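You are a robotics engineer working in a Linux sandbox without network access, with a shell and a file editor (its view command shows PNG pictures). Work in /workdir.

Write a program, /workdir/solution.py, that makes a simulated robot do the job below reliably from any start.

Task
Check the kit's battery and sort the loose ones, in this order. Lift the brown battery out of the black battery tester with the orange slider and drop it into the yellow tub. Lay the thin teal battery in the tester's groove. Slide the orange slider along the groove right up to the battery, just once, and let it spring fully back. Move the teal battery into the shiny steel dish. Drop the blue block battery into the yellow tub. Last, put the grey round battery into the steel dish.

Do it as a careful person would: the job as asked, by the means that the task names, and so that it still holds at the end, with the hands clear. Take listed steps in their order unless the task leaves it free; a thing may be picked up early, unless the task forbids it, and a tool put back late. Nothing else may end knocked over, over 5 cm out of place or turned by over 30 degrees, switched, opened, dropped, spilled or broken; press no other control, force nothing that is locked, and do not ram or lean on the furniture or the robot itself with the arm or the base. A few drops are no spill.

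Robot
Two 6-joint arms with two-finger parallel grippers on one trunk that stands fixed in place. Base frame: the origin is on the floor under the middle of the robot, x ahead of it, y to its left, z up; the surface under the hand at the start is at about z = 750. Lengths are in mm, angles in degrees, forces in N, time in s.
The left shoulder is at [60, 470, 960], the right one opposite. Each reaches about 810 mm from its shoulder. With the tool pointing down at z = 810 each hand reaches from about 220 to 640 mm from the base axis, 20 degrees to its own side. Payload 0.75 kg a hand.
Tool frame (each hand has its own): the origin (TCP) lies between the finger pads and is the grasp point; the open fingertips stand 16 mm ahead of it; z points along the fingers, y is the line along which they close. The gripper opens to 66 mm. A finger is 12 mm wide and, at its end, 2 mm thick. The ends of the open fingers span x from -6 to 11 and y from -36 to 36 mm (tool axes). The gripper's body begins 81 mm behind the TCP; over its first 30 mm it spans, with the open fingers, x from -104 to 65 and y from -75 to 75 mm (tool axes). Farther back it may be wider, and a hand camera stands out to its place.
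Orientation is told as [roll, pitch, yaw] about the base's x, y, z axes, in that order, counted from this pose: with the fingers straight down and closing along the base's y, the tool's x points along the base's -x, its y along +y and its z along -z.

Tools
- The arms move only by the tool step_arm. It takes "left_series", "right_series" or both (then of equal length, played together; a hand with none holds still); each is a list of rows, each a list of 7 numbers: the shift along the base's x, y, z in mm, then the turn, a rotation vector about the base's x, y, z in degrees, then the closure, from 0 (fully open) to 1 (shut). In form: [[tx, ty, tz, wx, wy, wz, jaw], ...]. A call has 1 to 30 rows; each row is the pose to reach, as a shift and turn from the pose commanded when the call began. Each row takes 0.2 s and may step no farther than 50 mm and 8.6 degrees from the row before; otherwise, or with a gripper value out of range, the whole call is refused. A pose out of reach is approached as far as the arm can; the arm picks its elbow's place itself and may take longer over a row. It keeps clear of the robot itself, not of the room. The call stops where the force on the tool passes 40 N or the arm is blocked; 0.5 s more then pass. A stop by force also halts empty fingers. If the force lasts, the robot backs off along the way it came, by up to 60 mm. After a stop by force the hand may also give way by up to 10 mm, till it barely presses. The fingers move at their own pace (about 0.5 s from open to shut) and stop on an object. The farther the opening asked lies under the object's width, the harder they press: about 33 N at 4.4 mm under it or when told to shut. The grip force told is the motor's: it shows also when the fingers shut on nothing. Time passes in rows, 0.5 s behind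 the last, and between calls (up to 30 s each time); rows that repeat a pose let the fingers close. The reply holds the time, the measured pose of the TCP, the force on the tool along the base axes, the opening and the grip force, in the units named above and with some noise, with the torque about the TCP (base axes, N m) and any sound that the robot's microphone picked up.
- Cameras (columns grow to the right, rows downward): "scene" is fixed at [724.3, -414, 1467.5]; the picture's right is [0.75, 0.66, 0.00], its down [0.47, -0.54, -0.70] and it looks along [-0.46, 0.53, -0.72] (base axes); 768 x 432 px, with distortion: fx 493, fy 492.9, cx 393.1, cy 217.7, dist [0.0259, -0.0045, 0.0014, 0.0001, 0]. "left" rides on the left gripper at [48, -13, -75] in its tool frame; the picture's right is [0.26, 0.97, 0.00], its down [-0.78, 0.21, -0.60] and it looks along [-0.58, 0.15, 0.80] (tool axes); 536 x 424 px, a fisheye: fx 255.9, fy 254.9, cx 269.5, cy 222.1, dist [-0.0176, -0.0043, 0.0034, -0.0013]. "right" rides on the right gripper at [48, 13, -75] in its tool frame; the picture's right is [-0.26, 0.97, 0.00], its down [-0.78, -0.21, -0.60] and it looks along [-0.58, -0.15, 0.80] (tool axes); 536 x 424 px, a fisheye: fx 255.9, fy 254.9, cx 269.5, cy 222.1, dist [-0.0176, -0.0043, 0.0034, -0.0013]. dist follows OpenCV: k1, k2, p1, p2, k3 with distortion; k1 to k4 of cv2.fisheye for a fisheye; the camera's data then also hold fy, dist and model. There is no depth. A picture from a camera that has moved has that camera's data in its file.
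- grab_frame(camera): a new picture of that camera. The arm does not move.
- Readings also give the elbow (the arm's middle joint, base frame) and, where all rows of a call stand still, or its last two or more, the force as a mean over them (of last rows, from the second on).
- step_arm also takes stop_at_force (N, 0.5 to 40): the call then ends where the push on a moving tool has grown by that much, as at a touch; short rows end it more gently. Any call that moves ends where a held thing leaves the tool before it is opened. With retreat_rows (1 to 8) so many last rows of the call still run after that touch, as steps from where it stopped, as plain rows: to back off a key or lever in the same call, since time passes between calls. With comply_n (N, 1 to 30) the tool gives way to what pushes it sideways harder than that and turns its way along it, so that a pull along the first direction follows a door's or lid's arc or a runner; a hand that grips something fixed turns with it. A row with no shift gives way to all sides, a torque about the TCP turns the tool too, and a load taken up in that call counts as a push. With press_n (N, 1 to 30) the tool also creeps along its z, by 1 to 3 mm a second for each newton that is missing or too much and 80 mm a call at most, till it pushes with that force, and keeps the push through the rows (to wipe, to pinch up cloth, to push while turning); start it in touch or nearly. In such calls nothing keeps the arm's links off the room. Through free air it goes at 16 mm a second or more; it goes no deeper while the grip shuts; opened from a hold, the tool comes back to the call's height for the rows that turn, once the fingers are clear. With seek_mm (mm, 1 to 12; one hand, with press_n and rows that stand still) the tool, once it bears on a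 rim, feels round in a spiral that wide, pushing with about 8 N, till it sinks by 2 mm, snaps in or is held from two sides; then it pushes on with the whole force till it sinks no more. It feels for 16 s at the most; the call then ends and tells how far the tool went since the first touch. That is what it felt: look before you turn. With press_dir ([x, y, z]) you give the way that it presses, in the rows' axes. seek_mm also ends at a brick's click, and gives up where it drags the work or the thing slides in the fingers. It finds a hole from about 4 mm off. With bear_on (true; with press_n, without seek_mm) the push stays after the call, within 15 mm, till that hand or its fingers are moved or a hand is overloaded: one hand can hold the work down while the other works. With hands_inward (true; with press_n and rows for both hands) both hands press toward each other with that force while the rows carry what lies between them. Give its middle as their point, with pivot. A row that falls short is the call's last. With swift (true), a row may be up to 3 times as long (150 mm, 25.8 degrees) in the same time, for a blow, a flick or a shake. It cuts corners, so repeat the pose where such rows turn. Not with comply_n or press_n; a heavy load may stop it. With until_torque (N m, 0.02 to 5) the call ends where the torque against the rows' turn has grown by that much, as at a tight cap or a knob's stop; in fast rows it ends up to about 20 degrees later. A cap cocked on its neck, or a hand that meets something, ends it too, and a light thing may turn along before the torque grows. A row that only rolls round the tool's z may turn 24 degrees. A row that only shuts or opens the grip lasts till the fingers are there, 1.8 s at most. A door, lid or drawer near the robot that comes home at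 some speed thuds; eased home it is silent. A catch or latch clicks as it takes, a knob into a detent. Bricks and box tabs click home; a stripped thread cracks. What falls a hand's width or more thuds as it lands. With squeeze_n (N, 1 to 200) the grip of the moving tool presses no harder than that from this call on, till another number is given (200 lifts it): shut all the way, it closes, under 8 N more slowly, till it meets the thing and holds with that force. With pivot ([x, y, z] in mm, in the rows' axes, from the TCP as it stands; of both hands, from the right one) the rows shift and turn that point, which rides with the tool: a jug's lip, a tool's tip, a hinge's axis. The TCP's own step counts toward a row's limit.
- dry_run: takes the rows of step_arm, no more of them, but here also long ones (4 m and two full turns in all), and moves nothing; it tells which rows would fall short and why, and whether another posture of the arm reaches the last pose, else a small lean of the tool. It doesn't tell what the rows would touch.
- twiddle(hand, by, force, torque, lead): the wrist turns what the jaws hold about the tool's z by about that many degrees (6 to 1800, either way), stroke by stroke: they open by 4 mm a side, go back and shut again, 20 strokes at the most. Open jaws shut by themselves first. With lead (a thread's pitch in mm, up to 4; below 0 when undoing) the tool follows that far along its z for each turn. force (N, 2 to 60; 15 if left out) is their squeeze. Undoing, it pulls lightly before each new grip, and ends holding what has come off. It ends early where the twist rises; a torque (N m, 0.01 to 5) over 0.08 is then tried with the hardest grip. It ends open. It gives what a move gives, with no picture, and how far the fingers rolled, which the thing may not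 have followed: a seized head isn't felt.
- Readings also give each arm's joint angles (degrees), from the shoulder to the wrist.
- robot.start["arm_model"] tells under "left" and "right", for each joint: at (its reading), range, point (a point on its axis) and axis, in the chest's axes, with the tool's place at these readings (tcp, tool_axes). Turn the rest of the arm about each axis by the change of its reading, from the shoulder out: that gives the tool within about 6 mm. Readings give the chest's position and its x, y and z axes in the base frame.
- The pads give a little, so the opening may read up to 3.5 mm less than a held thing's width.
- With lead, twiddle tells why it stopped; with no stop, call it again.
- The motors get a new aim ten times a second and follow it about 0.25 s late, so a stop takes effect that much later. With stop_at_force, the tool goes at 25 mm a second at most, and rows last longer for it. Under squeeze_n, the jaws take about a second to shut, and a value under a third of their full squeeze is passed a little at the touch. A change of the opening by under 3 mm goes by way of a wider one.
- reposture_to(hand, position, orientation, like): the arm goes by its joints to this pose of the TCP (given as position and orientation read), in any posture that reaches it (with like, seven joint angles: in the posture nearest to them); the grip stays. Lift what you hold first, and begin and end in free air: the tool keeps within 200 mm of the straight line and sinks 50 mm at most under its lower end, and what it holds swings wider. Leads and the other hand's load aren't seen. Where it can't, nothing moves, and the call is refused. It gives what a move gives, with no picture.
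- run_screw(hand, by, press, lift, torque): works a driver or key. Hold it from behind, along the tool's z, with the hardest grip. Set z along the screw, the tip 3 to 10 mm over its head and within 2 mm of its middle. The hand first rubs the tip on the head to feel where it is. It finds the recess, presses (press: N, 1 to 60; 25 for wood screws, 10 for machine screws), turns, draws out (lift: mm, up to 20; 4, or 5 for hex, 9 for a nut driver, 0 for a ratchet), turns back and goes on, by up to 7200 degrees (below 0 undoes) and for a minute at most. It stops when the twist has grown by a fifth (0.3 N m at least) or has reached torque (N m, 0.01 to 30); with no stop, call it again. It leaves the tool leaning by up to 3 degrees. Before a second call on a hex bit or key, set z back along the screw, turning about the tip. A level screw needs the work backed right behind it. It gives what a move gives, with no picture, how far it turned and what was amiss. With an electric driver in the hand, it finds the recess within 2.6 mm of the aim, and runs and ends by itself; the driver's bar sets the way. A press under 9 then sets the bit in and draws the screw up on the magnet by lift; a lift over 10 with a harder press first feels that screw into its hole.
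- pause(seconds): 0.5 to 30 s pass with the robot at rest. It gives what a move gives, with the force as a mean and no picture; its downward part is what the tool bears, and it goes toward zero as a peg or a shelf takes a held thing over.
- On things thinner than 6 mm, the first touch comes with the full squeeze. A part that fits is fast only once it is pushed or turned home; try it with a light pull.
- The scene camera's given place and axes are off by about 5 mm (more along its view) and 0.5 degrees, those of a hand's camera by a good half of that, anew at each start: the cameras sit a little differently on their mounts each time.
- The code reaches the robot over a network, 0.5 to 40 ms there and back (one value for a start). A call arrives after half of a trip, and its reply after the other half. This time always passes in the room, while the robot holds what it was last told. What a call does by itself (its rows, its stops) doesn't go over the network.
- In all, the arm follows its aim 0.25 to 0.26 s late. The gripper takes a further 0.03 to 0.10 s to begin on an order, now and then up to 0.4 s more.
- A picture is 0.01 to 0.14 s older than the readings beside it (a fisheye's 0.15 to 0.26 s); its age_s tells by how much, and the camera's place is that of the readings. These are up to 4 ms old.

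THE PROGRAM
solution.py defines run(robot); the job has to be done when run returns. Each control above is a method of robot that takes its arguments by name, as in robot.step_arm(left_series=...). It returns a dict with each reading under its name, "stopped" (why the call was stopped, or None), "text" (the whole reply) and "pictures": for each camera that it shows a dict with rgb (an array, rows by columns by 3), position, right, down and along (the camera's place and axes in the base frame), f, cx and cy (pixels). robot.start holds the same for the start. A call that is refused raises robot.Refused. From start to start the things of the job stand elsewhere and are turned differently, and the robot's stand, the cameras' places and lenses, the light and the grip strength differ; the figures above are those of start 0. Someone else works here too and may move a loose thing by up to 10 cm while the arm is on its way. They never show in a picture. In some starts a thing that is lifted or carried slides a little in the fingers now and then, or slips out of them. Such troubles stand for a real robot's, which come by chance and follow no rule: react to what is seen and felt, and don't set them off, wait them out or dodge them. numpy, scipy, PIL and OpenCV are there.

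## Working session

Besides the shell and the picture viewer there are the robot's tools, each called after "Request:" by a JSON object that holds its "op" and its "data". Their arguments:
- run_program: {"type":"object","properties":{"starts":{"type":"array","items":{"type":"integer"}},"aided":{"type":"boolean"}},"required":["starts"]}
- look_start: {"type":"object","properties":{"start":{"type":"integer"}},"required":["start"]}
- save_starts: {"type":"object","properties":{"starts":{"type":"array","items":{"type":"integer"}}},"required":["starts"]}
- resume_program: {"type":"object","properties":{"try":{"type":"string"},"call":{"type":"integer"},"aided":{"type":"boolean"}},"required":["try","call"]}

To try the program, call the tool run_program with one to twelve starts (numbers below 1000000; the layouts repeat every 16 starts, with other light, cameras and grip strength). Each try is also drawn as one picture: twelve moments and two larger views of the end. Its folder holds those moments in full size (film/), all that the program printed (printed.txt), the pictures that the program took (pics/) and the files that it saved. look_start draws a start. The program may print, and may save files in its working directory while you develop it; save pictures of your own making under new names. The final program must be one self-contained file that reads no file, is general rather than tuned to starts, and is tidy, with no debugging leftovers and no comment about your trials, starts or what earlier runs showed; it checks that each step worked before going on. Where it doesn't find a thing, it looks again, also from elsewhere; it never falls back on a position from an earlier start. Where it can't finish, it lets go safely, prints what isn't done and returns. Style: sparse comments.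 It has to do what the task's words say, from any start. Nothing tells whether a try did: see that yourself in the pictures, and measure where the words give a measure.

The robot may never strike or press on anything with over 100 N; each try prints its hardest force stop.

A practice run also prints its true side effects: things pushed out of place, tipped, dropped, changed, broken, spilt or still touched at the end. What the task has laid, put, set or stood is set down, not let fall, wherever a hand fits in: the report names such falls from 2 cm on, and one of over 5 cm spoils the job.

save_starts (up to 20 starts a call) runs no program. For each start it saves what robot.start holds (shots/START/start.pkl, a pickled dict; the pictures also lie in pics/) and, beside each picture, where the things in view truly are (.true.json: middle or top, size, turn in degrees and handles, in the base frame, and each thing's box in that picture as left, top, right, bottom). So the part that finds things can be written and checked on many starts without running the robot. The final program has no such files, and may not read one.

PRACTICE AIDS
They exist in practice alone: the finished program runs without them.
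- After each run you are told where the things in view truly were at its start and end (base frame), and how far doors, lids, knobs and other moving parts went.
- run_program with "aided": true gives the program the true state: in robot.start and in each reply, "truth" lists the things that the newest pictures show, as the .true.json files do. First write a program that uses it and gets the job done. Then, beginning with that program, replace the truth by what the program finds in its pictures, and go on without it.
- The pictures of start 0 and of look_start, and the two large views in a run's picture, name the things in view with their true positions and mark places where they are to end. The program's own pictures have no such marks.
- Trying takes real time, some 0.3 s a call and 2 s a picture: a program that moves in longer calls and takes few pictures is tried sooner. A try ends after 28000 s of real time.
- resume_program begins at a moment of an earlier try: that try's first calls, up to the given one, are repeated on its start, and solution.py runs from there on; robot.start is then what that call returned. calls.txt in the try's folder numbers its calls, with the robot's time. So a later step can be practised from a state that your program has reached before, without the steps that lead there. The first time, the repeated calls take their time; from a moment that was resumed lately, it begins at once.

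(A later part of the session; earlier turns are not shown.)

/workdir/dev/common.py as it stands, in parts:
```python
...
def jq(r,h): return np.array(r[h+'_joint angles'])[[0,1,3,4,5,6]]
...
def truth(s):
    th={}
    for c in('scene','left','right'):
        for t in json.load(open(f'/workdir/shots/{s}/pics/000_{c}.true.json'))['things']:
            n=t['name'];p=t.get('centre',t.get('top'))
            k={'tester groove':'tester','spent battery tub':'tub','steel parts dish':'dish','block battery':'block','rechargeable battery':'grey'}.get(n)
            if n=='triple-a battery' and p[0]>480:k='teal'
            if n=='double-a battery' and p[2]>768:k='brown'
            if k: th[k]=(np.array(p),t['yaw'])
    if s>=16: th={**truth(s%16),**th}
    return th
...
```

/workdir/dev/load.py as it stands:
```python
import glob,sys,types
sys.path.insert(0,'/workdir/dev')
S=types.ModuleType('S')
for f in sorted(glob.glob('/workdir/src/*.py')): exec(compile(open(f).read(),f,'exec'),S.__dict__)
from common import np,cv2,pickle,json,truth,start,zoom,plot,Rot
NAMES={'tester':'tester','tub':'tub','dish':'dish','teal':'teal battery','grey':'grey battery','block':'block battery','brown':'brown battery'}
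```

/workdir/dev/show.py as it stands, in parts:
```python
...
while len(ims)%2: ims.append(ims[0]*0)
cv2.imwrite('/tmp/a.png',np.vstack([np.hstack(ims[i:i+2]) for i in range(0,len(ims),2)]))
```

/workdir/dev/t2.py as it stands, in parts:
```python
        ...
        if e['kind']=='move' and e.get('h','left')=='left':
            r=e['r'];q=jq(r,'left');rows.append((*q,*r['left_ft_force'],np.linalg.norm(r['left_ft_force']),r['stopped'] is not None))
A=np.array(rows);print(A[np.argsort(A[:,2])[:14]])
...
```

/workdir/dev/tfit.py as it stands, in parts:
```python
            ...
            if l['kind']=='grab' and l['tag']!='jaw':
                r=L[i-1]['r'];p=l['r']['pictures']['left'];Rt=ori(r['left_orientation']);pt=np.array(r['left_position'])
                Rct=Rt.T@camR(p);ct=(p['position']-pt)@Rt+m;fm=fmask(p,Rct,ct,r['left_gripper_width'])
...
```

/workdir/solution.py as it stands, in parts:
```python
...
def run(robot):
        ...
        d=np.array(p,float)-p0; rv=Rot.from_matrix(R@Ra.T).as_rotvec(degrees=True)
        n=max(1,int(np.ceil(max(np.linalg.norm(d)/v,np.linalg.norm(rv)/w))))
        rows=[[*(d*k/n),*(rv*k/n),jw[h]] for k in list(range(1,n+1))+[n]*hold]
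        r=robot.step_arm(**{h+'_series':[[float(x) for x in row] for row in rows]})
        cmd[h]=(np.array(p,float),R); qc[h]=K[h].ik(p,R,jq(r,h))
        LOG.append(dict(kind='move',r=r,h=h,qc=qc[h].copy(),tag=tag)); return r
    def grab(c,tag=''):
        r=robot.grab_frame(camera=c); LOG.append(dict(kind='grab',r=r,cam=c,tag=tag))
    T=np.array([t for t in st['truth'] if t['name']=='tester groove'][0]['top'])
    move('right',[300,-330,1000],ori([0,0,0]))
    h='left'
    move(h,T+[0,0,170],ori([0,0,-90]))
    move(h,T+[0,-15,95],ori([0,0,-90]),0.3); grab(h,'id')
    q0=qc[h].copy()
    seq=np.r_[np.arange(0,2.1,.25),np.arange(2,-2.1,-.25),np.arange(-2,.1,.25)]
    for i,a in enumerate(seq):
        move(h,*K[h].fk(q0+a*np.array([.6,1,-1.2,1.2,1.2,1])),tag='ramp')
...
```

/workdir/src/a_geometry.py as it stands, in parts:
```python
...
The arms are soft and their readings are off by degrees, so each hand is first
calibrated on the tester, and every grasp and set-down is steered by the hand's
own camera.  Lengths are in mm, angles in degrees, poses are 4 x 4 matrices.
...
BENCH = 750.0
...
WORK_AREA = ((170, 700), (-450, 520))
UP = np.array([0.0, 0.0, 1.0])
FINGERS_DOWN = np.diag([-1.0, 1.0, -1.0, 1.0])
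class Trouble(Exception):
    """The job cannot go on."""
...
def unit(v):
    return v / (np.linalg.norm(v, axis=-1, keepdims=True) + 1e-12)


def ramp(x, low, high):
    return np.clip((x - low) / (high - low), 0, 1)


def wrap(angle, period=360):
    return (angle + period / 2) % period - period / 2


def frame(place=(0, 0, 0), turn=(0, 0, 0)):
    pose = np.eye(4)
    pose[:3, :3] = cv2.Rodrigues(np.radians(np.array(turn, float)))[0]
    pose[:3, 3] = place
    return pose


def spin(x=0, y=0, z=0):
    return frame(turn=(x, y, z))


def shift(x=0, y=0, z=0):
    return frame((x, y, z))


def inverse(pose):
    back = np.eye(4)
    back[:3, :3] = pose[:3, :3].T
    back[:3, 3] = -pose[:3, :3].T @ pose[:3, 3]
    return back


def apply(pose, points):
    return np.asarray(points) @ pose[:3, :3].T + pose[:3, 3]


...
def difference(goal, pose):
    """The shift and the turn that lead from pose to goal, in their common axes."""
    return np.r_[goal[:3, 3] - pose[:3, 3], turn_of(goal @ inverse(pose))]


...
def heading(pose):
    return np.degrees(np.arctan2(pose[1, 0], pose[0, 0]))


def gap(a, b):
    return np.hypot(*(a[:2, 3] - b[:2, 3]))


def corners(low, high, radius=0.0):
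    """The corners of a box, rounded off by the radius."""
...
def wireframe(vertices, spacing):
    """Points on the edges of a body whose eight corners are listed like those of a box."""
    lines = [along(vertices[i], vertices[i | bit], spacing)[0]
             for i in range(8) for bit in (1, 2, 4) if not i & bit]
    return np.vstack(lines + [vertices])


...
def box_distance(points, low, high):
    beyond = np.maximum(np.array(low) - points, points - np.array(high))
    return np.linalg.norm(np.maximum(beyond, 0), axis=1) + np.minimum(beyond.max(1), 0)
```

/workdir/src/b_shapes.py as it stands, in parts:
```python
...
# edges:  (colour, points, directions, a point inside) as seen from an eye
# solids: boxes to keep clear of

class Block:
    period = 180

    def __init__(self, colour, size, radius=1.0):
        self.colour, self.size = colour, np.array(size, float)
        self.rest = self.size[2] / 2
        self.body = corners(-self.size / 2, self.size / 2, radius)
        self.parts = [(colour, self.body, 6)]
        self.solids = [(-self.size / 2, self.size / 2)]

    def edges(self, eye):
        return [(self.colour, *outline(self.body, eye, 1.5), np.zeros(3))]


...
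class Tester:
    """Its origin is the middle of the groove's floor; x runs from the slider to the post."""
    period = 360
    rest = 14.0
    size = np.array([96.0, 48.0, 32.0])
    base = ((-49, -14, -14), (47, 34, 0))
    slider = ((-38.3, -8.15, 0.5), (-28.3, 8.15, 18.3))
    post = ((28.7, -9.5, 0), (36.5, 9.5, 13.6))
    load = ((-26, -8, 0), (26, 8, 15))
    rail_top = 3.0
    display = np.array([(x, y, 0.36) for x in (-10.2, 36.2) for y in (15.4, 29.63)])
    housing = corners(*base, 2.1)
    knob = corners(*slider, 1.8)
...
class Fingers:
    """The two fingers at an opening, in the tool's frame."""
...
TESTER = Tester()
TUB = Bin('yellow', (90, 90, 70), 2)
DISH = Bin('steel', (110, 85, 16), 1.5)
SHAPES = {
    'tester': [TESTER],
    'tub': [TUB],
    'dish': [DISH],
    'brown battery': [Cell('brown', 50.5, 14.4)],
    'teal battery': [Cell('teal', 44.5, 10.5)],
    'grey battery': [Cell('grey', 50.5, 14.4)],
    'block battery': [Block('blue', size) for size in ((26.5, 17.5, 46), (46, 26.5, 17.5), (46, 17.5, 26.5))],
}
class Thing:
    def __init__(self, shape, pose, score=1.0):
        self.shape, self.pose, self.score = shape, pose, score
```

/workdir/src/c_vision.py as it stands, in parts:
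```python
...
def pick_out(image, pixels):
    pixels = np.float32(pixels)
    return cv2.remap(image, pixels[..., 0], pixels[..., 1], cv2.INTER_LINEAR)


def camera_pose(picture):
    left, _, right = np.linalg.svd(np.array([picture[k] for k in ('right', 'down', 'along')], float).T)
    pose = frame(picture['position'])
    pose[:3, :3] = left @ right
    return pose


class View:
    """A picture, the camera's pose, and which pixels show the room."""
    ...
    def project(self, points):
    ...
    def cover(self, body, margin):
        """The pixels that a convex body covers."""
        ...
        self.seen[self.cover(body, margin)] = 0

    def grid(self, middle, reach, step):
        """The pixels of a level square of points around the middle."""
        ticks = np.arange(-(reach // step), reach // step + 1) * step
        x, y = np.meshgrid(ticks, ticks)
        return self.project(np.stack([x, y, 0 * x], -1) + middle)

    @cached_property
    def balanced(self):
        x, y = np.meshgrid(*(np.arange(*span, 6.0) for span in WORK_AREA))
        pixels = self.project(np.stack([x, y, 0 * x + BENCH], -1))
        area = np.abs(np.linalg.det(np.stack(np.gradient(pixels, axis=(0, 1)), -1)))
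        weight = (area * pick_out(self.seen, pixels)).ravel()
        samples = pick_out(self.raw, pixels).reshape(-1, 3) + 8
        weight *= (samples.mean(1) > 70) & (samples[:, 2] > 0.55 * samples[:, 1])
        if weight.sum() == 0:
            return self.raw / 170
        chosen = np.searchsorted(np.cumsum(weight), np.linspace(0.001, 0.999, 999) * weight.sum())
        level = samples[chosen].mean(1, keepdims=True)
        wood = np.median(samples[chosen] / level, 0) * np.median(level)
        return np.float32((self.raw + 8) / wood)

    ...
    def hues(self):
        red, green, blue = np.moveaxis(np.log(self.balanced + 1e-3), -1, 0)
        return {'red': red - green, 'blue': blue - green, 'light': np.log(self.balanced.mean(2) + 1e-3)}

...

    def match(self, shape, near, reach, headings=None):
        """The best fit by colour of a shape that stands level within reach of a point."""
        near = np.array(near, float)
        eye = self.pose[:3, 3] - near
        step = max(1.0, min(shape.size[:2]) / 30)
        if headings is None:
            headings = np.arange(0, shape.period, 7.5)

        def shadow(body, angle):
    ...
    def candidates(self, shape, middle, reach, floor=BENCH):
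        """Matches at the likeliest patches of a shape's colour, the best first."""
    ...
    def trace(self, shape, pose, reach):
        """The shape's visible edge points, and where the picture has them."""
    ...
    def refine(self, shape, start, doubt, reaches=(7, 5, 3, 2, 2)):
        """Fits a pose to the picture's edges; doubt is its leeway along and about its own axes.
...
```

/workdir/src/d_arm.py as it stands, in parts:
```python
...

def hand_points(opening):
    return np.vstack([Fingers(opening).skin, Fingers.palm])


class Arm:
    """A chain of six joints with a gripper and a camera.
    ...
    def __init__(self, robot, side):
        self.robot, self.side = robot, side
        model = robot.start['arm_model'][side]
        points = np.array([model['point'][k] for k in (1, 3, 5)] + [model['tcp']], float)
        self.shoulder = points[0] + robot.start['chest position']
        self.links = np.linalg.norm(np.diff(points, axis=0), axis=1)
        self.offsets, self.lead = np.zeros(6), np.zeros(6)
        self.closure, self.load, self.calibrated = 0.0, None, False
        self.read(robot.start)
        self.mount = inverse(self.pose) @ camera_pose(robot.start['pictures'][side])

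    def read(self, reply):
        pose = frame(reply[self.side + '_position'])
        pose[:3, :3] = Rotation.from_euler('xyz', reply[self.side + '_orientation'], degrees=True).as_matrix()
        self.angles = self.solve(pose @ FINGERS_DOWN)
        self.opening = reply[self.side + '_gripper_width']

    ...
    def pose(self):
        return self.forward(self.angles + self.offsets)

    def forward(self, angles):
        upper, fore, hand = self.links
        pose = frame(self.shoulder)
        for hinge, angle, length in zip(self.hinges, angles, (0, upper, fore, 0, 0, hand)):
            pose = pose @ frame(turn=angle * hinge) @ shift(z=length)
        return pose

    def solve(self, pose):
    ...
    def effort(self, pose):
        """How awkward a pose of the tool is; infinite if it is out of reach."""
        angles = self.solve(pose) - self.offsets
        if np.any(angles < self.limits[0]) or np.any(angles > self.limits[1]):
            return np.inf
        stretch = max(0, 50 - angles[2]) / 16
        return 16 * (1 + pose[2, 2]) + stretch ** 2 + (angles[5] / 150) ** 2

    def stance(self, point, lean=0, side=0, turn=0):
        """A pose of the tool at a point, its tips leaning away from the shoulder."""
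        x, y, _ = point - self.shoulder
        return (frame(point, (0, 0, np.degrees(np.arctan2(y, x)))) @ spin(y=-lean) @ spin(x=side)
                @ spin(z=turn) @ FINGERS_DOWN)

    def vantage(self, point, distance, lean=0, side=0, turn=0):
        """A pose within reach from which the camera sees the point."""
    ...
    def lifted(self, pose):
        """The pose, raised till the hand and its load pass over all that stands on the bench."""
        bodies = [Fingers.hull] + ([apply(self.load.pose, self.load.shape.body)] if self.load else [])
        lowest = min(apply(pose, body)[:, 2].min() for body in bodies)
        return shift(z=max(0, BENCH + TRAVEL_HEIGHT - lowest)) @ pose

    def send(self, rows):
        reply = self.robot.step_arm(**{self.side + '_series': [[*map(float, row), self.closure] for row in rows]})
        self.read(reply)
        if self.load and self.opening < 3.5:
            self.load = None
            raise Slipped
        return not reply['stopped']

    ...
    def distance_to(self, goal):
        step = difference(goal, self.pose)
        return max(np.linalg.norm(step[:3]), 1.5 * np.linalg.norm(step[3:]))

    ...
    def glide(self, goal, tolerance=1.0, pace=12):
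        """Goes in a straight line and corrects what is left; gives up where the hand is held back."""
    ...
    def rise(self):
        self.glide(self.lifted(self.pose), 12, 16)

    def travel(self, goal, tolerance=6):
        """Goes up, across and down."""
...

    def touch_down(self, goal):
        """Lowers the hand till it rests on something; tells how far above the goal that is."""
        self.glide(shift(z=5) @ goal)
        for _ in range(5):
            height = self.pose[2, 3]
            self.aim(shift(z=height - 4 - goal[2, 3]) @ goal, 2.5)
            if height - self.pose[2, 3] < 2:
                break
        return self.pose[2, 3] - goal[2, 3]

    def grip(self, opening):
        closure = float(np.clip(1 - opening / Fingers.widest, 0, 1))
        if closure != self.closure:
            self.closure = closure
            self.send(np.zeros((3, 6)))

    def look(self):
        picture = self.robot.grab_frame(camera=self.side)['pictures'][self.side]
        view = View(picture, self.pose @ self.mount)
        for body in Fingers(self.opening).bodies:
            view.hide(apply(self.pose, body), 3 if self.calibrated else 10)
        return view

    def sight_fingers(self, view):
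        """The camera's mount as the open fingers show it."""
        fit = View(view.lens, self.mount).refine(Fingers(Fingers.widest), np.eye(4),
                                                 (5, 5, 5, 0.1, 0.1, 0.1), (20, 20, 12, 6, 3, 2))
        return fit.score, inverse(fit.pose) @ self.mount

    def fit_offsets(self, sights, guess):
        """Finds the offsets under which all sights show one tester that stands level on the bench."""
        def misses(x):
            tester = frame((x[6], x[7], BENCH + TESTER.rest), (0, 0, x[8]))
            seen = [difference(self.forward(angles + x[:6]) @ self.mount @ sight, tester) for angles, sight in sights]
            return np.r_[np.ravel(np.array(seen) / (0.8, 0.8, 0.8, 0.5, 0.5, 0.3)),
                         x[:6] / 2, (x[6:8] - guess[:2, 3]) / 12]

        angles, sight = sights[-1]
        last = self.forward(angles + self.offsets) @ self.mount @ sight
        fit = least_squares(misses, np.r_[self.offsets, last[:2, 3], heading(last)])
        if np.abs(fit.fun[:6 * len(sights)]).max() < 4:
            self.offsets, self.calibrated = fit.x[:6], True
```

```bash
cd /workdir/dev; cat > t4.py <<'E'
from load import *
from common import Kin,jq
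class Fake: pass
L=pickle.load(open('/workdir/runs/003_start5/log.pkl','rb'));rb=Fake();rb.start=L[0]['r'];a=S.Arm(rb,'left')
T=np.array([370,61,764.]);ims=[];n=0
for e in L[1:]:
    if e['kind']=='move' and e['h']=='left': a.read(e['r']);m=e
    if e['kind']=='grab' and e['tag']in('far','pose'):
        n+=1
        if n in(3,4,7,8,21,22):
            rb.grab_frame=lambda camera:e['r'];v=a.look()
            c=v.match(S.TESTER,T,35,[85,90,95]);r=v.refine(S.TESTER,c.pose,(10,10,12,5,5,6),(12,9,6,4,2,2))
            print(n,round(r.score,2),r.pose[:3,3],m['r']['time_s'],m['r']['stopped'],m['r']['left_position'],v.lens['age_s'],e['r']['taken'],jq(m['r'],'left'),m['qc'],m['r']['text'][-300:].replace('\n',' ')[-150:])
            im=v.lens['rgb'][:,:,::-1].copy();pts=v.trace(S.TESTER,r.pose,2)[0]
            for u in v.project(S.apply(r.pose,pts)): cv2.circle(im,(int(u[0]),int(u[1])),0,(0,255,0),-1)
            ims.append(im)
cv2.imwrite('/tmp/a.png',np.vstack([np.hstack(ims[0::2]),np.hstack(ims[1::2])]))
E
python3 t4.py
```

```text
3 1.0 [357.99  87.22 760.4 ] 58.2 None [368.5, 14.1, 873.6] 0.186  [ 58.1  66.4  15.7  -6.5 111.1 -33.7] [ 60.18  66.66  15.7  -10.24 113.82 -32.51] llow a turn about the tool's z of: [140.0, -210.0] chest position: [-0.1, -0.1, 959.8] chest axes: [[1.0, 0.0, 0.0], [0.0, 1.0, 0.0], [0.0, 0.0, 1.0]]
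4 0.95 [371.49  67.17 774.57] 59.2 None [363.3, 27.2, 836.8] 0.185  [ 57.9  59.3  37.1  -6.4  98.2 -32.8] [ 59.69  72.96   7.1  -10.86 116.45 -33.68] llow a turn about the tool's z of: [140.0, -200.0] chest position: [-0.1, -0.1, 959.8] chest axes: [[1.0, 0.0, 0.0], [0.0, 1.0, 0.0], [0.0, 0.0, 1.0]]
7 1.0 [364.97  70.26 774.02] 64.0 None [411.1, 57.6, 883.7] 0.179  [ 42.9  54.2  39.3  18.7  98.2 -45. ] [ 45.4   68.97   9.3   15.35 115.01 -39.8 ] llow a turn about the tool's z of: [130.0, -220.0] chest position: [-0.1, -0.1, 959.8] chest axes: [[1.0, 0.0, 0.0], [0.0, 1.0, 0.0], [0.0, 0.0, 1.0]]
8 1.0 [365.63  70.08 771.57] 64.9 None [402.2, 57.6, 854.9] 0.184  [ 43.4  53.7  45.9  18.7  92.7 -46.1] [ 46.11  63.81  23.91  14.82 105.95 -41.55] llow a turn about the tool's z of: [120.0, -220.0] chest position: [-0.1, -0.1, 959.8] chest axes: [[1.0, 0.0, 0.0], [0.0, 1.0, 0.0], [0.0, 0.0, 1.0]]
21 1.0 [360.6   76.99 762.85] 84.5 None [388.6, 65.7, 886.4] 0.179  [ 52.8  65.6  16.5  -5.7 119.6 139.1] [ 52.35  64.53  16.5   -1.56 116.63 140.53] allow a turn about the tool's z of: [310.0, -30.0] chest position: [-0.1, -0.1, 959.8] chest axes: [[1.0, 0.0, 0.0], [0.0, 1.0, 0.0], [0.0, 0.0, 1.0]]
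22 1.0 [370.62  65.86 771.8 ] 85.5 None [382.8, 74.7, 852.0] 0.204  [ 52.8  59.6  35.3  -5.4 108.  139.8] [ 52.27  60.46  28.89  -1.52 108.51 140.68] allow a turn about the tool's z of: [310.0, -30.0] chest position: [-0.1, -0.1, 959.8] chest axes: [[1.0, 0.0, 0.0], [0.0, 1.0, 0.0], [0.0, 0.0, 1.0]]
```

View /tmp/a.png

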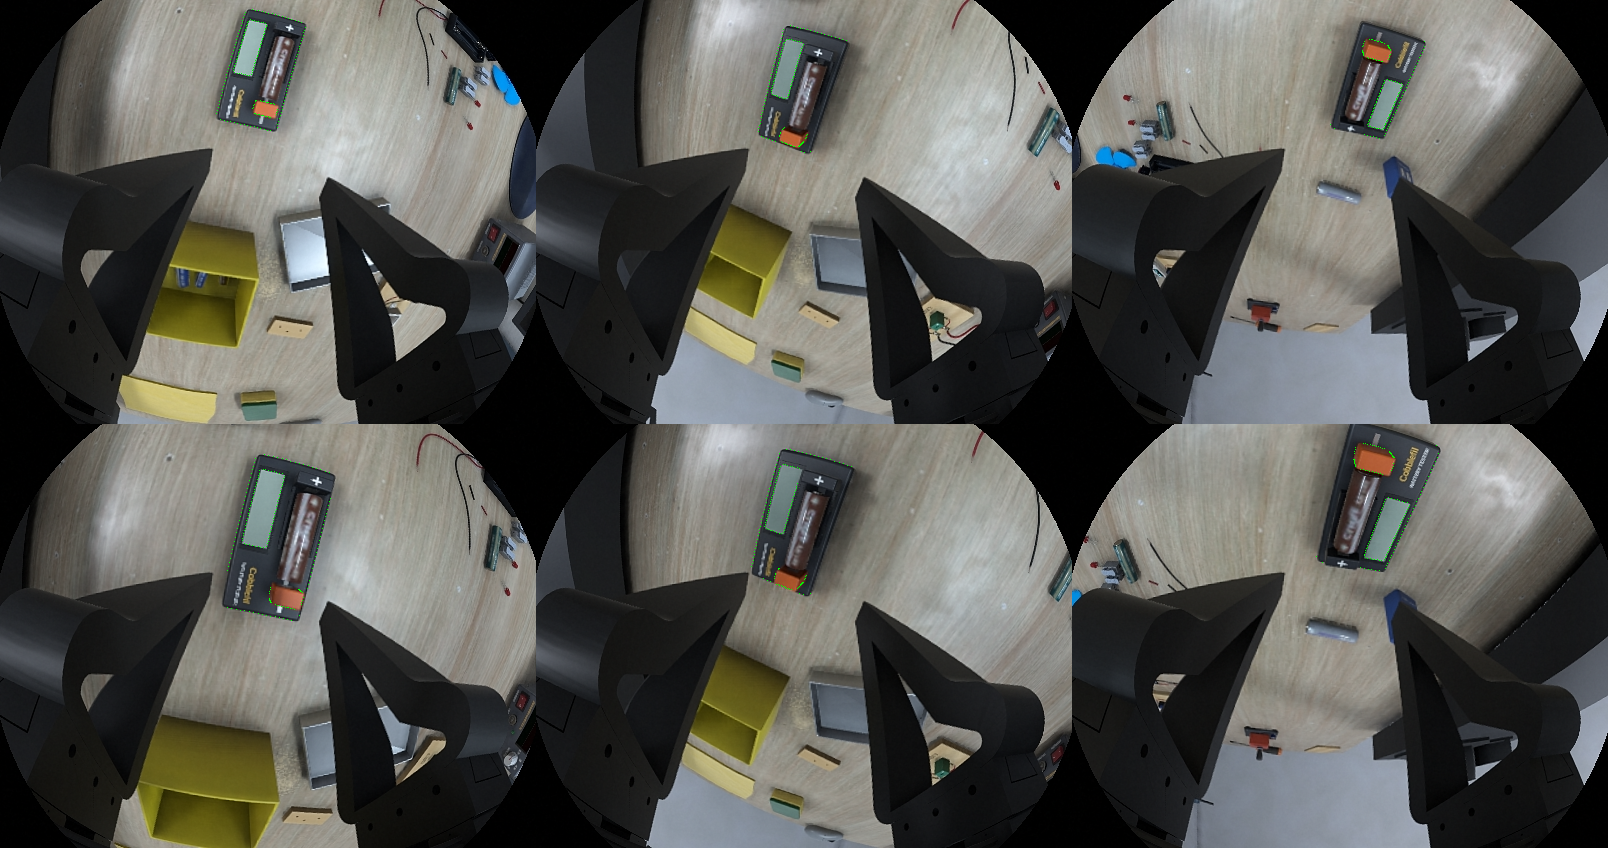

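```bash
cd /workdir; python3 - <<'E'
p='/workdir/src/d_arm.py';s=open(p).read()
s=s.replace('''def hand_points(opening):
    return np.vstack([Fingers(opening).skin, Fingers.palm])


''','')
open(p,'w').write(s)
p='/workdir/src/a_geometry.py';s=open(p).read()
s=s.replace('''def gap(a, b):''','''def level(pose):
    return frame(pose[:3, 3], (0, 0, heading(pose)))


def gap(a, b):''')
open(p,'w').write(s)
p='/workdir/src/b_shapes.py';s=open(p).read()
s=s.replace('''        self.shape, self.pose, self.score = shape, pose, score
''','''        self.shape, self.pose, self.score = shape, pose, score

    @property
    def place(self):
        return self.pose[:3, 3]

    def local(self, points):
        return apply(inverse(self.pose), points)
''')
s=s.replace('''        self.solids = [(-self.size / 2, self.size / 2)]
''','''        self.solids = [(-self.size / 2, self.size / 2)]
        self.skin = wireframe(corners(*self.solids[0]), 6)
''')
open(p,'w').write(s)
p='/workdir/src/c_vision.py';s=open(p).read()
s=s.replace('''    def match(self''','''    @cached_property
    def clutter(self):
        """How surely each pixel shows something other than the bare bench."""
        tint = np.maximum(np.abs(self.hues['red']), np.abs(self.hues['blue']))
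        return np.float32(np.maximum(ramp(tint, 0.1, 0.2), ramp(self.hues['light'], -0.55, -0.85)))

    def match(self''')
open(p,'w').write(s)
E
cat > src/e_bench.py <<'E'
# ------------------------------------------------------------------- bench

def cheapest(options, extra):
    """The option (cost, ...) whose cost is least once the extra is added."""
    best = (np.inf,)
    for cost, *option in sorted(options, key=lambda option: option[0]):
        if cost >= best[0]:
            break
        total = cost + extra(*option)
        if total < best[0]:
            best = (total, *option)
    return best


def in_hand(tool, thing):
    """The thing as a load, in the tool's frame; a cell's turn about its axis is left out."""
    pose = inverse(tool) @ thing.pose
    if isinstance(thing.shape, Cell):
        pose[:3, 1] = unit(np.cross(-UP, pose[:3, 0]))
        pose[:3, 2] = np.cross(pose[:3, 0], pose[:3, 1])
    return Thing(thing.shape, pose)


def jaw_gap(shape):
    """How wide the fingers stand just before they take a thing and just after they let it go."""
    return shape.size[1] + (8 if isinstance(shape, Cell) else 14)


class Bench:
    """What is known about the things on the bench, and where a hand fits among them."""

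    def __init__(self):
        self.things = {}
        self.view = None

    def floor_under(self, point):
        if 'tester' in self.things:
            x, y, _ = self.things['tester'].local(point)
            if box_distance(np.array([(x, y, -1)]), *TESTER.base)[0] < 0:
                return BENCH + TESTER.rest
        return BENCH

    def holds(self, target, name):
        thing, holder = self.things[name], self.things[target]
        if target == 'tester':
            x, y, z = holder.local(thing.place)
            askew = abs(wrap(heading(thing.pose) - heading(holder.pose), 180))
            return abs(x) < 30 - thing.shape.size[0] / 2 and abs(y) < 4.5 and askew < 10
        ends = holder.local(apply(thing.pose, thing.shape.body))
        return bool(np.all(np.abs(ends[:, :2]) < holder.shape.size[:2] / 2 + 1.5))

    def spot(self, name, near, reach):
        """Looks for a thing in the newest view, near a point, and notes where it is."""
        view, found = self.view, []
        floors = [BENCH] + [BENCH + TESTER.rest] * ('battery' in name)
        for shape, floor in itertools.product(SHAPES[name], floors):
            for guess in view.candidates(shape, near, reach, floor)[:3]:
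                if guess.score < 0.15 or self.is_elsewhere(name, guess, floor):
                    continue
                fit = view.refine(shape, guess.pose, shape.leeway)
                found.append(Thing(shape, fit.pose, guess.score * fit.score))
        best = max(found, key=lambda thing: thing.score, default=None)
        if best is None or best.score < 0.25:
            return False
        self.things[name] = Thing(best.shape, level(best.pose), best.score)
        return True

    def is_elsewhere(self, name, guess, floor):
        if 'battery' not in name:
            return False
        in_tub = 'tub' in self.things and np.abs(self.things['tub'].local(guess.place)[:2]).max() < 45
        return in_tub or self.floor_under(guess.place) != floor

    def track(self, name):
        """Checks in the newest view that a thing is still where it was, and notes that more exactly."""
        thing = self.things[name]
        guess = self.view.match(thing.shape, thing.place, 12, [heading(thing.pose)])
        fit = self.view.refine(thing.shape, guess.pose, thing.shape.leeway)
        if guess.score < 0.12 or fit.score < 0.55:
            return False
        thing.pose = level(fit.pose)
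        return True

    def crowding(self, points, floor, but):
        """The cost of passing near other things with these points."""
        room = np.inf
        for name, thing in self.things.items():
            if name != but and np.hypot(*(thing.place - points[0])[:2]) < 220:
                local = thing.local(points)
                room = min([room] + [box_distance(local, low, high).min() for low, high in thing.shape.solids
                                     if thing.place[2] + high[2] > floor + 2])
        return np.inf if room < 1.5 else (max(0, 9 - room) / 3) ** 2

    def hand_crowding(self, tool, opening, floor, but):
        points = apply(tool, np.vstack([Fingers(opening).skin, Fingers.palm]))
        if points[-len(Fingers.palm):, 2].min() < BENCH + 35:
            return np.inf
        return self.crowding(points, floor, but)

    def litter(self, points, seen):
        """The share of these points at which the newest view shows something besides the bench."""
        pixels = self.view.project(points)[None]
        return float(np.mean(pick_out(self.view.clutter, pixels) * pick_out(seen, pixels)))

    def grasps(self, arm, name, leans):
        """For each lean along the thing, the best (cost, pose of the tool) to take it with."""
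        thing = self.things[name]
        shape, opening = thing.shape, jaw_gap(thing.shape)
        floor = thing.place[2] - shape.rest
        on_bench = self.floor_under(thing.place) == BENCH
        floor += 0 if on_bench else TESTER.rail_top
        tips = np.array([(x, s * (opening / 2 + 2.9), 16.5) for x in (-2.2, 7.4) for s in (-1, 1)])
        landing = np.array([(x, s * (opening / 2 + y), 12) for x in range(-6, 13, 2)
                            for y in range(-1, 8, 2) for s in (-1, 1)])
        seen = self.view.seen * ~self.view.cover(apply(thing.pose, shape.body), 3)
        offsets = (0, -5, 5, -10, 10) if isinstance(shape, Cell) else (0,)

        def extra(pose):
            spots = np.c_[apply(pose, landing)[:, :2], np.full(len(landing), floor + 4)]
            return self.hand_crowding(pose, opening, floor, name) + 40 * on_bench * self.litter(spots, seen)

        for lean in leans:
            options = []
            for turn, offset, roll in itertools.product((0, 180), offsets, (0, -7, 7, -14, 14)):
                pose = (thing.pose @ shift(x=offset) @ spin(z=turn) @ spin(x=roll) @ spin(y=lean)
                        @ FINGERS_DOWN @ shift(*(7.5 * UP - Fingers.tip)))
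                pose = pose @ shift(z=max(0, floor - apply(pose, tips)[:, 2].min()) / pose[2, 2])
                turning = abs(arm.solve(pose)[5] - arm.angles[5]) / 180
                options.append((arm.effort(pose) + (offset / 8) ** 2 + (roll / 9) ** 2 + turning, pose))
            yield cheapest(options, extra)

    def resting_places(self, shape, target):
        """(cost, pose) of the ways in which a thing may lie at its target."""
        if target == 'tester':
            for x, turn in itertools.product((0, -3, 3), (0, 180)):
                yield abs(x) / 6, self.things[target].pose @ frame((x, 0, shape.rest), (0, 0, turn))
        elif target == 'dish':
            dish = self.things[target]
            for x, y, turn in itertools.product(range(-30, 31, 10), range(-20, 21, 10), range(0, 360, 30)):
                pose = frame((x, y, DISH.floor + shape.rest), (0, 0, turn))
                if np.all(np.abs(apply(pose, shape.body)[:, :2]) < DISH.size[:2] / 2 - 8):
                    in_the_way = ramp(abs(pose[:2, 1] @ (x, y)), 18, 0)
                    yield 2 * in_the_way, dish.pose @ pose
        else:
            patch = np.array([(x, y, 0) for x in range(-40, 41, 8) for y in range(-40, 41, 8)])
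            for x, y in itertools.product(range(240, 560, 20), range(-240, 241, 20)):
                spots = patch + (x, y, BENCH + 2)
                cost = self.crowding(spots, BENCH, None) + 60 * self.litter(spots, self.view.seen)
                cost += (np.hypot(x - 60, abs(y) + 470) / 600) ** 12 if target == 'relay' else 0
                for turn in (90, 270) * bool(np.isfinite(cost)):
                    yield cost, frame((x, y, BENCH + shape.rest), (0, 0, turn))

    def set_down(self, arm, name, load, target):
        """The best (cost, pose of the tool) to let go of a load at."""
        options = []
        if target == 'tub':
            tub = self.things[target]
            for depth, lean, turn in itertools.product((20, 5, -10, -25), range(0, 51, 10), range(-90, 91, 30)):
                point = tub.place + (TUB.size[2] / 2 - depth) * UP
                pose = arm.stance(point, lean, 0, turn) @ shift(*-load.place)
                options.append((arm.effort(pose) + (20 - depth) / 15, pose))
        else:
            rolls = (0, -10, 10, -20, 20) if isinstance(load.shape, Cell) else (0,)
            for (cost, rest), roll in itertools.product(self.resting_places(load.shape, target), rolls):
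                pose = rest @ spin(x=roll) @ inverse(load.pose)
                options.append((arm.effort(pose) + cost + (roll / (5 if target == 'tester' else 14)) ** 2, pose))
        floor = BENCH + TESTER.rest * (target == 'tester')

        def extra(pose):
            turning = abs(arm.solve(pose)[5] - arm.angles[5]) / 180
            return (self.hand_crowding(pose, jaw_gap(load.shape), floor, name) + turning
                    + self.crowding(apply(pose @ load.pose, load.shape.skin), floor, name))

        return cheapest(options, extra)


E
cat > src/f_job.py <<'E'
# --------------------------------------------------------------------- job

class Job(Bench):
    def __init__(self, robot):
        super().__init__()
        self.robot = robot
        self.arms = [Arm(robot, side) for side in ('right', 'left')]
        self.arm = self.arms[0]
        self.scene = None

    def park(self, arm):
        rest = arm.stance(arm.shoulder + (240, 0, 70))
        if arm.distance_to(rest) > 40:
            arm.travel(rest, 30)

    def use(self, arm):
        for other in self.arms:
            if other is not arm:
                self.park(other)
        self.arm = arm

    def look_from(self, pose):
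        self.arm.travel(pose)
        if not self.arm.load:
            self.arm.grip(Fingers.widest)
        self.view = self.arm.look()

    def likely_places(self, name):
        """Where the thing was, then what the fixed camera suggests, then all over the bench."""
        if name in self.things:
            yield self.things[name].place
            self.scene = None
        if self.scene is None:
            for arm in self.arms:
                self.park(arm)
            picture = self.robot.grab_frame(camera='scene')['pictures']['scene']
            self.scene = View(picture, camera_pose(picture))
        hints = [hint for shape in SHAPES[name] for hint in self.scene.candidates(shape, np.mean(WORK_AREA, 1), 490)]
        tried = []
        for hint in sorted(hints, key=lambda hint: -hint.score):
            if len(tried) < 3 and hint.score > 0.12 and all(gap(hint.pose, pose) > 70 for pose in tried):
                tried.append(hint.pose)
                yield hint.place
        for y, x in itertools.product((70, -70, 210, -210, 350, -350, 470), (420, 560, 280)):
            yield np.array([x, y, BENCH])

    def find(self, name, arm=None):
        for place in self.likely_places(name):
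            self.use(arm or min(self.arms, key=lambda other: np.linalg.norm(place - other.shoulder)
                                - 150 * (other is self.arm)))
            self.look_from(self.arm.vantage(place, 110))
            if self.spot(name, place, 130):
                return
        raise Trouble(f'the {name} cannot be found')

    def calibrate(self, arm):
        """Learns the camera's mount from the fingers, and the joints' offsets from views of the tester."""
        for _ in range(3):
            self.find('tester', arm)
            known, sights, mounts = self.things['tester'].pose, [], []
            for lean, side, turn in ((30, 0, 0), (5, -15, -35), (5, 15, 35), (0, 0, 0)):
                self.look_from(arm.vantage(self.things['tester'].place, 90, lean, side, turn))
                mounts.append(arm.sight_fingers(self.view))
                if self.spot('tester', self.things['tester'].place, 60):
                    fit = self.view.refine(TESTER, self.things['tester'].pose, (10, 10, 12, 5, 5, 6), (9, 6, 4, 2, 2))
                    if fit.score > 0.8:
                        sights.append((arm.angles, inverse(self.view.pose) @ fit.pose))
            places = [mount[:3, 3] for score, mount in mounts if score > 0.8]
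            if places and len(sights) >= 3:
                arm.mount[:3, 3] = np.median(places, 0)
                self.things['tester'].pose = arm.fit_offsets(sights, known)
                if arm.calibrated:
                    return
        raise Trouble(f'the {arm.side} hand cannot be calibrated')

    def hover(self, name, plan):
        """Brings a hand over the pose that the plan gives, till a look from there bears the plan out."""
        arm, pose = plan()
        for _ in range(8):
            self.use(arm)
            self.look_from(arm.lifted(pose))
            if name in SHAPES and not (self.track(name) or self.spot(name, pose[:3, 3], 130)):
                self.find(name)
            for other, thing in self.things.items():
                if other != name and gap(thing.pose, pose) < 110:
                    self.track(other) or self.spot(other, thing.place, 110)
            arm, pose = plan()
            if arm is self.arm and gap(pose, arm.pose) < 30 and np.linalg.norm(difference(pose, arm.pose)[3:]) < 35:
                arm.travel(arm.lifted(pose))
                return pose
        raise Trouble(f'the hand does not come to rest over the {name}')

    def close_in(self, name, pose, height=28):
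        """Sinks to just above a pose that goes with a thing, and corrects it by a last look."""
        for _ in range(3):
            if not self.arm.glide(shift(z=height) @ pose, 1.5):
                break
            before, self.view = self.things[name].pose, self.arm.look()
            if not self.track(name):
                break
            last, pose = pose, self.things[name].pose @ inverse(before) @ pose
            if gap(last, pose) < 4:
                return pose
        self.arm.rise()
        return None

    def plan_pick(self, name, target):
        """The arm and grasp that also serve at the target, or else for handing the thing over."""
        thing = self.things[name]
        options = [(grasp[0] + 1.5 * (arm is not self.arm), arm, grasp[1]) for arm in self.arms
                   for grasp in self.grasps(arm, name, (0, -10, 10, -20, 20, -28, 28)) if np.isfinite(grasp[0])]
        for goal in (target, 'relay'):
            cost, *plan = cheapest(options, lambda arm, pose: self.set_down(arm, name, in_hand(pose, thing), goal)[0])
            if plan:
                return plan
        raise Trouble(f'no hand can take the {name}')

    def pick(self, name, target):
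        pose = self.hover(name, lambda: self.plan_pick(name, target))
        arm, shape = self.arm, self.things[name].shape
        arm.grip(jaw_gap(shape))
        pose = self.close_in(name, pose)
        if pose is None:
            return False
        landed = arm.touch_down(pose) < 6 if shape.rest < 10 else arm.glide(pose)
        if landed:
            arm.grip(0)
        if not landed or not -4 < arm.opening - shape.size[1] < 2.5:
            arm.grip(jaw_gap(shape))
            arm.rise()
            return False
        arm.load = in_hand(pose, self.things.pop(name))
        arm.glide(shift(z=25) @ pose, 10, 6)
        arm.rise()
        return True

    def check_load(self):
        """Sees how a cell lies between the fingers now."""
        load, tool = self.arm.load, self.arm.pose
        if isinstance(load.shape, Cell):
            fit = self.view.refine(load.shape, tool @ load.pose, (8, 1, 2, 0.1, 6, 1), (20, 12, 6, 3, 2))
            if fit.score > 0.6:
                self.arm.load = in_hand(tool, fit)

    def put(self, name, target):
        """Takes the load to the target, or to where the other hand can take over."""
        arm = self.arm
        goal = target

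        def plan():
            nonlocal goal
            if arm is self.arm:
                self.check_load()
            for goal in (target, 'relay', 'bench'):
                cost, *found = self.set_down(arm, name, arm.load, goal)
                if found:
                    return arm, found[0]
            raise Trouble(f'there is no room for the {name}')

        for _ in range(4):
            self.view = arm.look()
            plan()
            pose = self.hover(goal, plan)
            if goal in ('tester', 'dish'):
                pose = self.close_in(goal, pose)
            if pose is not None and (arm.glide(pose, 3) if goal == 'tub' else arm.touch_down(pose) < 7):
                break
            arm.rise()
        else:
            raise Trouble(f'the {name} cannot be set down')
        self.things[name] = Thing(arm.load.shape, level(arm.pose @ arm.load.pose))
        arm.load = None
        arm.grip(jaw_gap(self.things[name].shape))
        arm.glide(shift(z=25) @ pose, 10, 6)
        self.look_from(arm.lifted(pose))
        return goal == target

    def is_done(self, name, target):
        if target == 'tub':
            del self.things[name]
            return True
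        if not self.spot(name, self.things[name].place, 60):
            self.find(name)
        return self.track(target) and self.holds(target, name)

    def bring(self, name, target):
        for _ in range(8):
            try:
                if name not in self.things:
                    self.find(name)
                if self.pick(name, target) and self.put(name, target) and self.is_done(name, target):
                    return
            except Slipped:
                self.things[name] = Thing(SHAPES[name][0], frame(np.r_[self.arm.pose[:2, 3], BENCH]))
                self.find(name)
        raise Trouble(f'the {name} does not get to the {target}')

    def prepare(self):
        for arm in self.arms:
            self.calibrate(arm)
        for name in ('block battery', 'dish', 'tub'):
            self.find(name)

    def push_slider(self):
        pass

    def withdraw(self):
        for arm in self.arms:
            self.park(arm)


def run(robot):
    job = Job(robot)
    steps = [
        ('find the tester, the tub and the dish', job.prepare),
        ('drop the brown battery into the tub', lambda: job.bring('brown battery', 'tub')),
        ('lay the teal battery in the groove', lambda: job.bring('teal battery', 'tester')),
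        ('push the slider up to the battery', job.push_slider),
        ('move the teal battery into the dish', lambda: job.bring('teal battery', 'dish')),
        ('drop the block battery into the tub', lambda: job.bring('block battery', 'tub')),
        ('put the grey battery into the dish', lambda: job.bring('grey battery', 'dish')),
    ]
    try:
        while steps:
            steps[0][1]()
            steps.pop(0)
    except (Trouble, robot.Refused) as reason:
        print(f'Stopped: {reason}. Not done: ' + '; '.join(text for text, _ in steps) + '.')
    job.withdraw()
E
python3 - <<'E'
p='/workdir/src/b_shapes.py';s=open(p).read()
s=s.replace("class Block:\n    period = 180\n","class Block:\n    period = 180\n    leeway = (8, 8, 2, 1, 1, 8)\n")
s=s.replace("    period = 360\n","    period = 360\n    leeway = (10, 10, 6, 2, 2, 6)\n")
s=s.replace("# solids: boxes to keep clear of\n","# solids: boxes to keep clear of\n# leeway: how far a fit may stray from a first guess, along and about the shape's axes\n")
open(p,'w').write(s)
p='/workdir/src/d_arm.py';s=open(p).read()
s=s.replace('''        def misses(x):
            tester = frame((x[6], x[7], BENCH + TESTER.rest), (0, 0, x[8]))
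            seen = [difference(self.forward(angles + x[:6]) @ self.mount @ sight, tester) for angles, sight in sights]
''','''        def tester(x):
            return frame((x[6], x[7], BENCH + TESTER.rest), (0, 0, x[8]))

        def misses(x):
            seen = [difference(self.forward(angles + x[:6]) @ self.mount @ sight, tester(x)) for angles, sight in sights]
''')
s=s.replace('''            self.offsets, self.calibrated = fit.x[:6], True
''','''            self.offsets, self.calibrated = fit.x[:6], True
        return tester(fit.x)
''')
open(p,'w').write(s)
E
cat > dev/harness.py <<'E'


# ==== development harness
import pickle as _pk, time as _tm, traceback as _tb
np.set_printoptions(precision=1, suppress=True, linewidth=200)
_L = dict(views=[], moves=[], n=0, t=0.0, truth={}, depth=0)
_SHORT = {'tester groove': 'tester', 'spent battery tub': 'tub', 'steel parts dish': 'dish', 'block battery': 'block battery',
          'rechargeable battery': 'grey battery', 'tester slider': 'slider'}
def _say(*a): print('%6.1f #%-3d' % (_L['t'], _L['n']) + ' ' * _L['depth'], *a)
def _fmt(x):
    if isinstance(x, np.ndarray) and x.shape == (4, 4): return '<%s %s>' % (x[:3, 3], Rotation.from_matrix((x @ FINGERS_DOWN if x[2, 2] < 0 else x)[:3, :3]).as_euler('zyx', degrees=True).round())
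    if isinstance(x, Arm): return x.side
    if isinstance(x, Thing): return _fmt(x.pose) + '%.2f' % x.score
    if isinstance(x, (list, tuple)): return '(' + ' '.join(map(_fmt, x)) + ')'
    if isinstance(x, float): return '%.2f' % x
    return '' if callable(x) else str(x)
def _trace(cls, name, enter=False, after=None):
    f = getattr(cls, name, None)
    if f is None: return
    def g(self, *a, **k):
        if enter: _say('>', name, *map(_fmt, a)); _L['depth'] += 1
        t0 = _tm.process_time()
        try: r = f(self, *a, **k)
        finally: _L['depth'] -= enter
        _say('<' if enter else ' ', name, *(() if enter else map(_fmt, a[:1])), '=', _fmt(r), after(self, a, r) if after else '', '' if enter else '[%.1fs]' % (_tm.process_time() - t0))
        return r
    setattr(cls, name, g)
def _thing(self, a, r):
    t = self.things.get(a[0])
    if not r or t is None: return ''
    c = [x for x in _L['truth'].get('list', []) if 'centre' in x or 'top' in x]
    c = [x for x in c if _SHORT.get(x['name'], 'cell') == (a[0] if a[0] in _SHORT.values() else 'cell') and (a[0] in _SHORT.values() or x['name'].endswith('-a battery'))]
    if not c: return _fmt(t)
    x = min(c, key=lambda x: np.linalg.norm(np.array(x.get('centre', x.get('top'))) - t.place))
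    return _fmt(t) + ' err %s %.0f' % (t.place - x.get('centre', x.get('top')), wrap(heading(t.pose) - x['yaw'], 90))
for _n in ('calibrate', 'find', 'pick', 'put', 'bring', 'push_slider', 'is_done', 'withdraw'): _trace(Job, _n, True)
for _n in ('spot', 'track'): _trace(Job, _n, after=_thing)
for _n in ('plan_pick', 'hover', 'close_in', 'slider_travel', 'seen_in_tub'): _trace(Job, _n)
_trace(Job, 'check_load', after=lambda s, a, r: _fmt(s.arm.load.pose[:3, 3]) + ' %.0f' % np.degrees(np.arcsin(s.arm.load.pose[2, 0])))
_trace(Arm, 'touch_down', after=lambda s, a, r: str(difference(s.pose, a[0])))
_trace(Arm, 'grip', after=lambda s, a, r: s.opening)
_fo = Arm.fit_offsets
def _fo2(self, sights, guess):
    r = _fo(self, sights, guess)
    d = np.array([difference(self.forward(q + self.offsets) @ self.mount @ s, r) for q, s in sights])
    _say('offsets', self.calibrated, self.offsets, 'mount', self.mount[:3, 3], 'res', np.abs(d).max(0), _fmt(r)); return r
Arm.fit_offsets = _fo2
_look = Arm.look
def _look2(self):
    v = _look(self); p = dict(v.lens); p['rgb'] = cv2.imencode('.png', p['rgb'])[1]
    _L['views'].append(dict(n=_L['n'], lens=p, pose=v.pose, tool=self.pose, side=self.side, opening=self.opening, angles=self.angles, calibrated=self.calibrated,
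                            load=self.load and (self.load.shape.colour, self.load.pose), truth=_L['truth'].get('list'),
                            things={k: (SHAPES[k].index(t.shape), t.pose) for k, t in _L['job'].things.items()}))
    return v
Arm.look = _look2
_follow = Arm.follow
def _follow2(self, path):
    a0, want = self.angles, path[-1]
    _follow(self, path)
    _L['moves'].append((_L['n'], self.side, a0, want - self.offsets, self.angles, self.lead, difference(self.pose, self.forward(want)), len(path), _L['force']))
Arm.follow = _follow2
_init = Job.__init__
def _init2(self, robot): _init(self, robot); _L['job'] = self
Job.__init__ = _init2
class _Robot:
    def __init__(self, r): self.r, self.start, self.Refused = r, r.start, r.Refused
    def __getattr__(self, name):
        def call(**k):
            r = getattr(self.r, name)(**k); _L['n'] += 1; _L['t'] = r.get('time_s', _L['t'])
            if name == 'grab_frame': _L['truth']['list'] = r.get('truth') or []
            if name == 'step_arm': _L['force'] = r[[x for x in k if x.endswith('_series')][0][:-7] + '_ft_force']
            if r.get('stopped'): _say('STOPPED', r['stopped'], _L['force'])
            for line in r['text'].splitlines():
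                if name != 'grab_frame' and not line.startswith(('time_s', 'left', 'right', 'chest', 'stopped')): _say('TEXT', line[:200])
            return r
        return call
_run = run
def run(robot):
    try: _run(_Robot(robot))
    except Exception: _tb.print_exc(file=__import__('sys').stdout)
    _say('end'); _pk.dump({k: _L[k] for k in ('views', 'moves')}, open('log.pkl', 'wb'))
E
cat > dev/build.sh <<'E'
#!/bin/sh
cd /workdir
cat src/*.py > solution.py
[ "$1" = final ] || cat dev/harness.py >> solution.py
python3 -c "import ast;ast.parse(open('solution.py').read())" && wc -l solution.py
E
chmod +x dev/build.sh; dev/build.sh; python3 -c "exec(open('solution.py').read())"
```

```text
1198 solution.py
```

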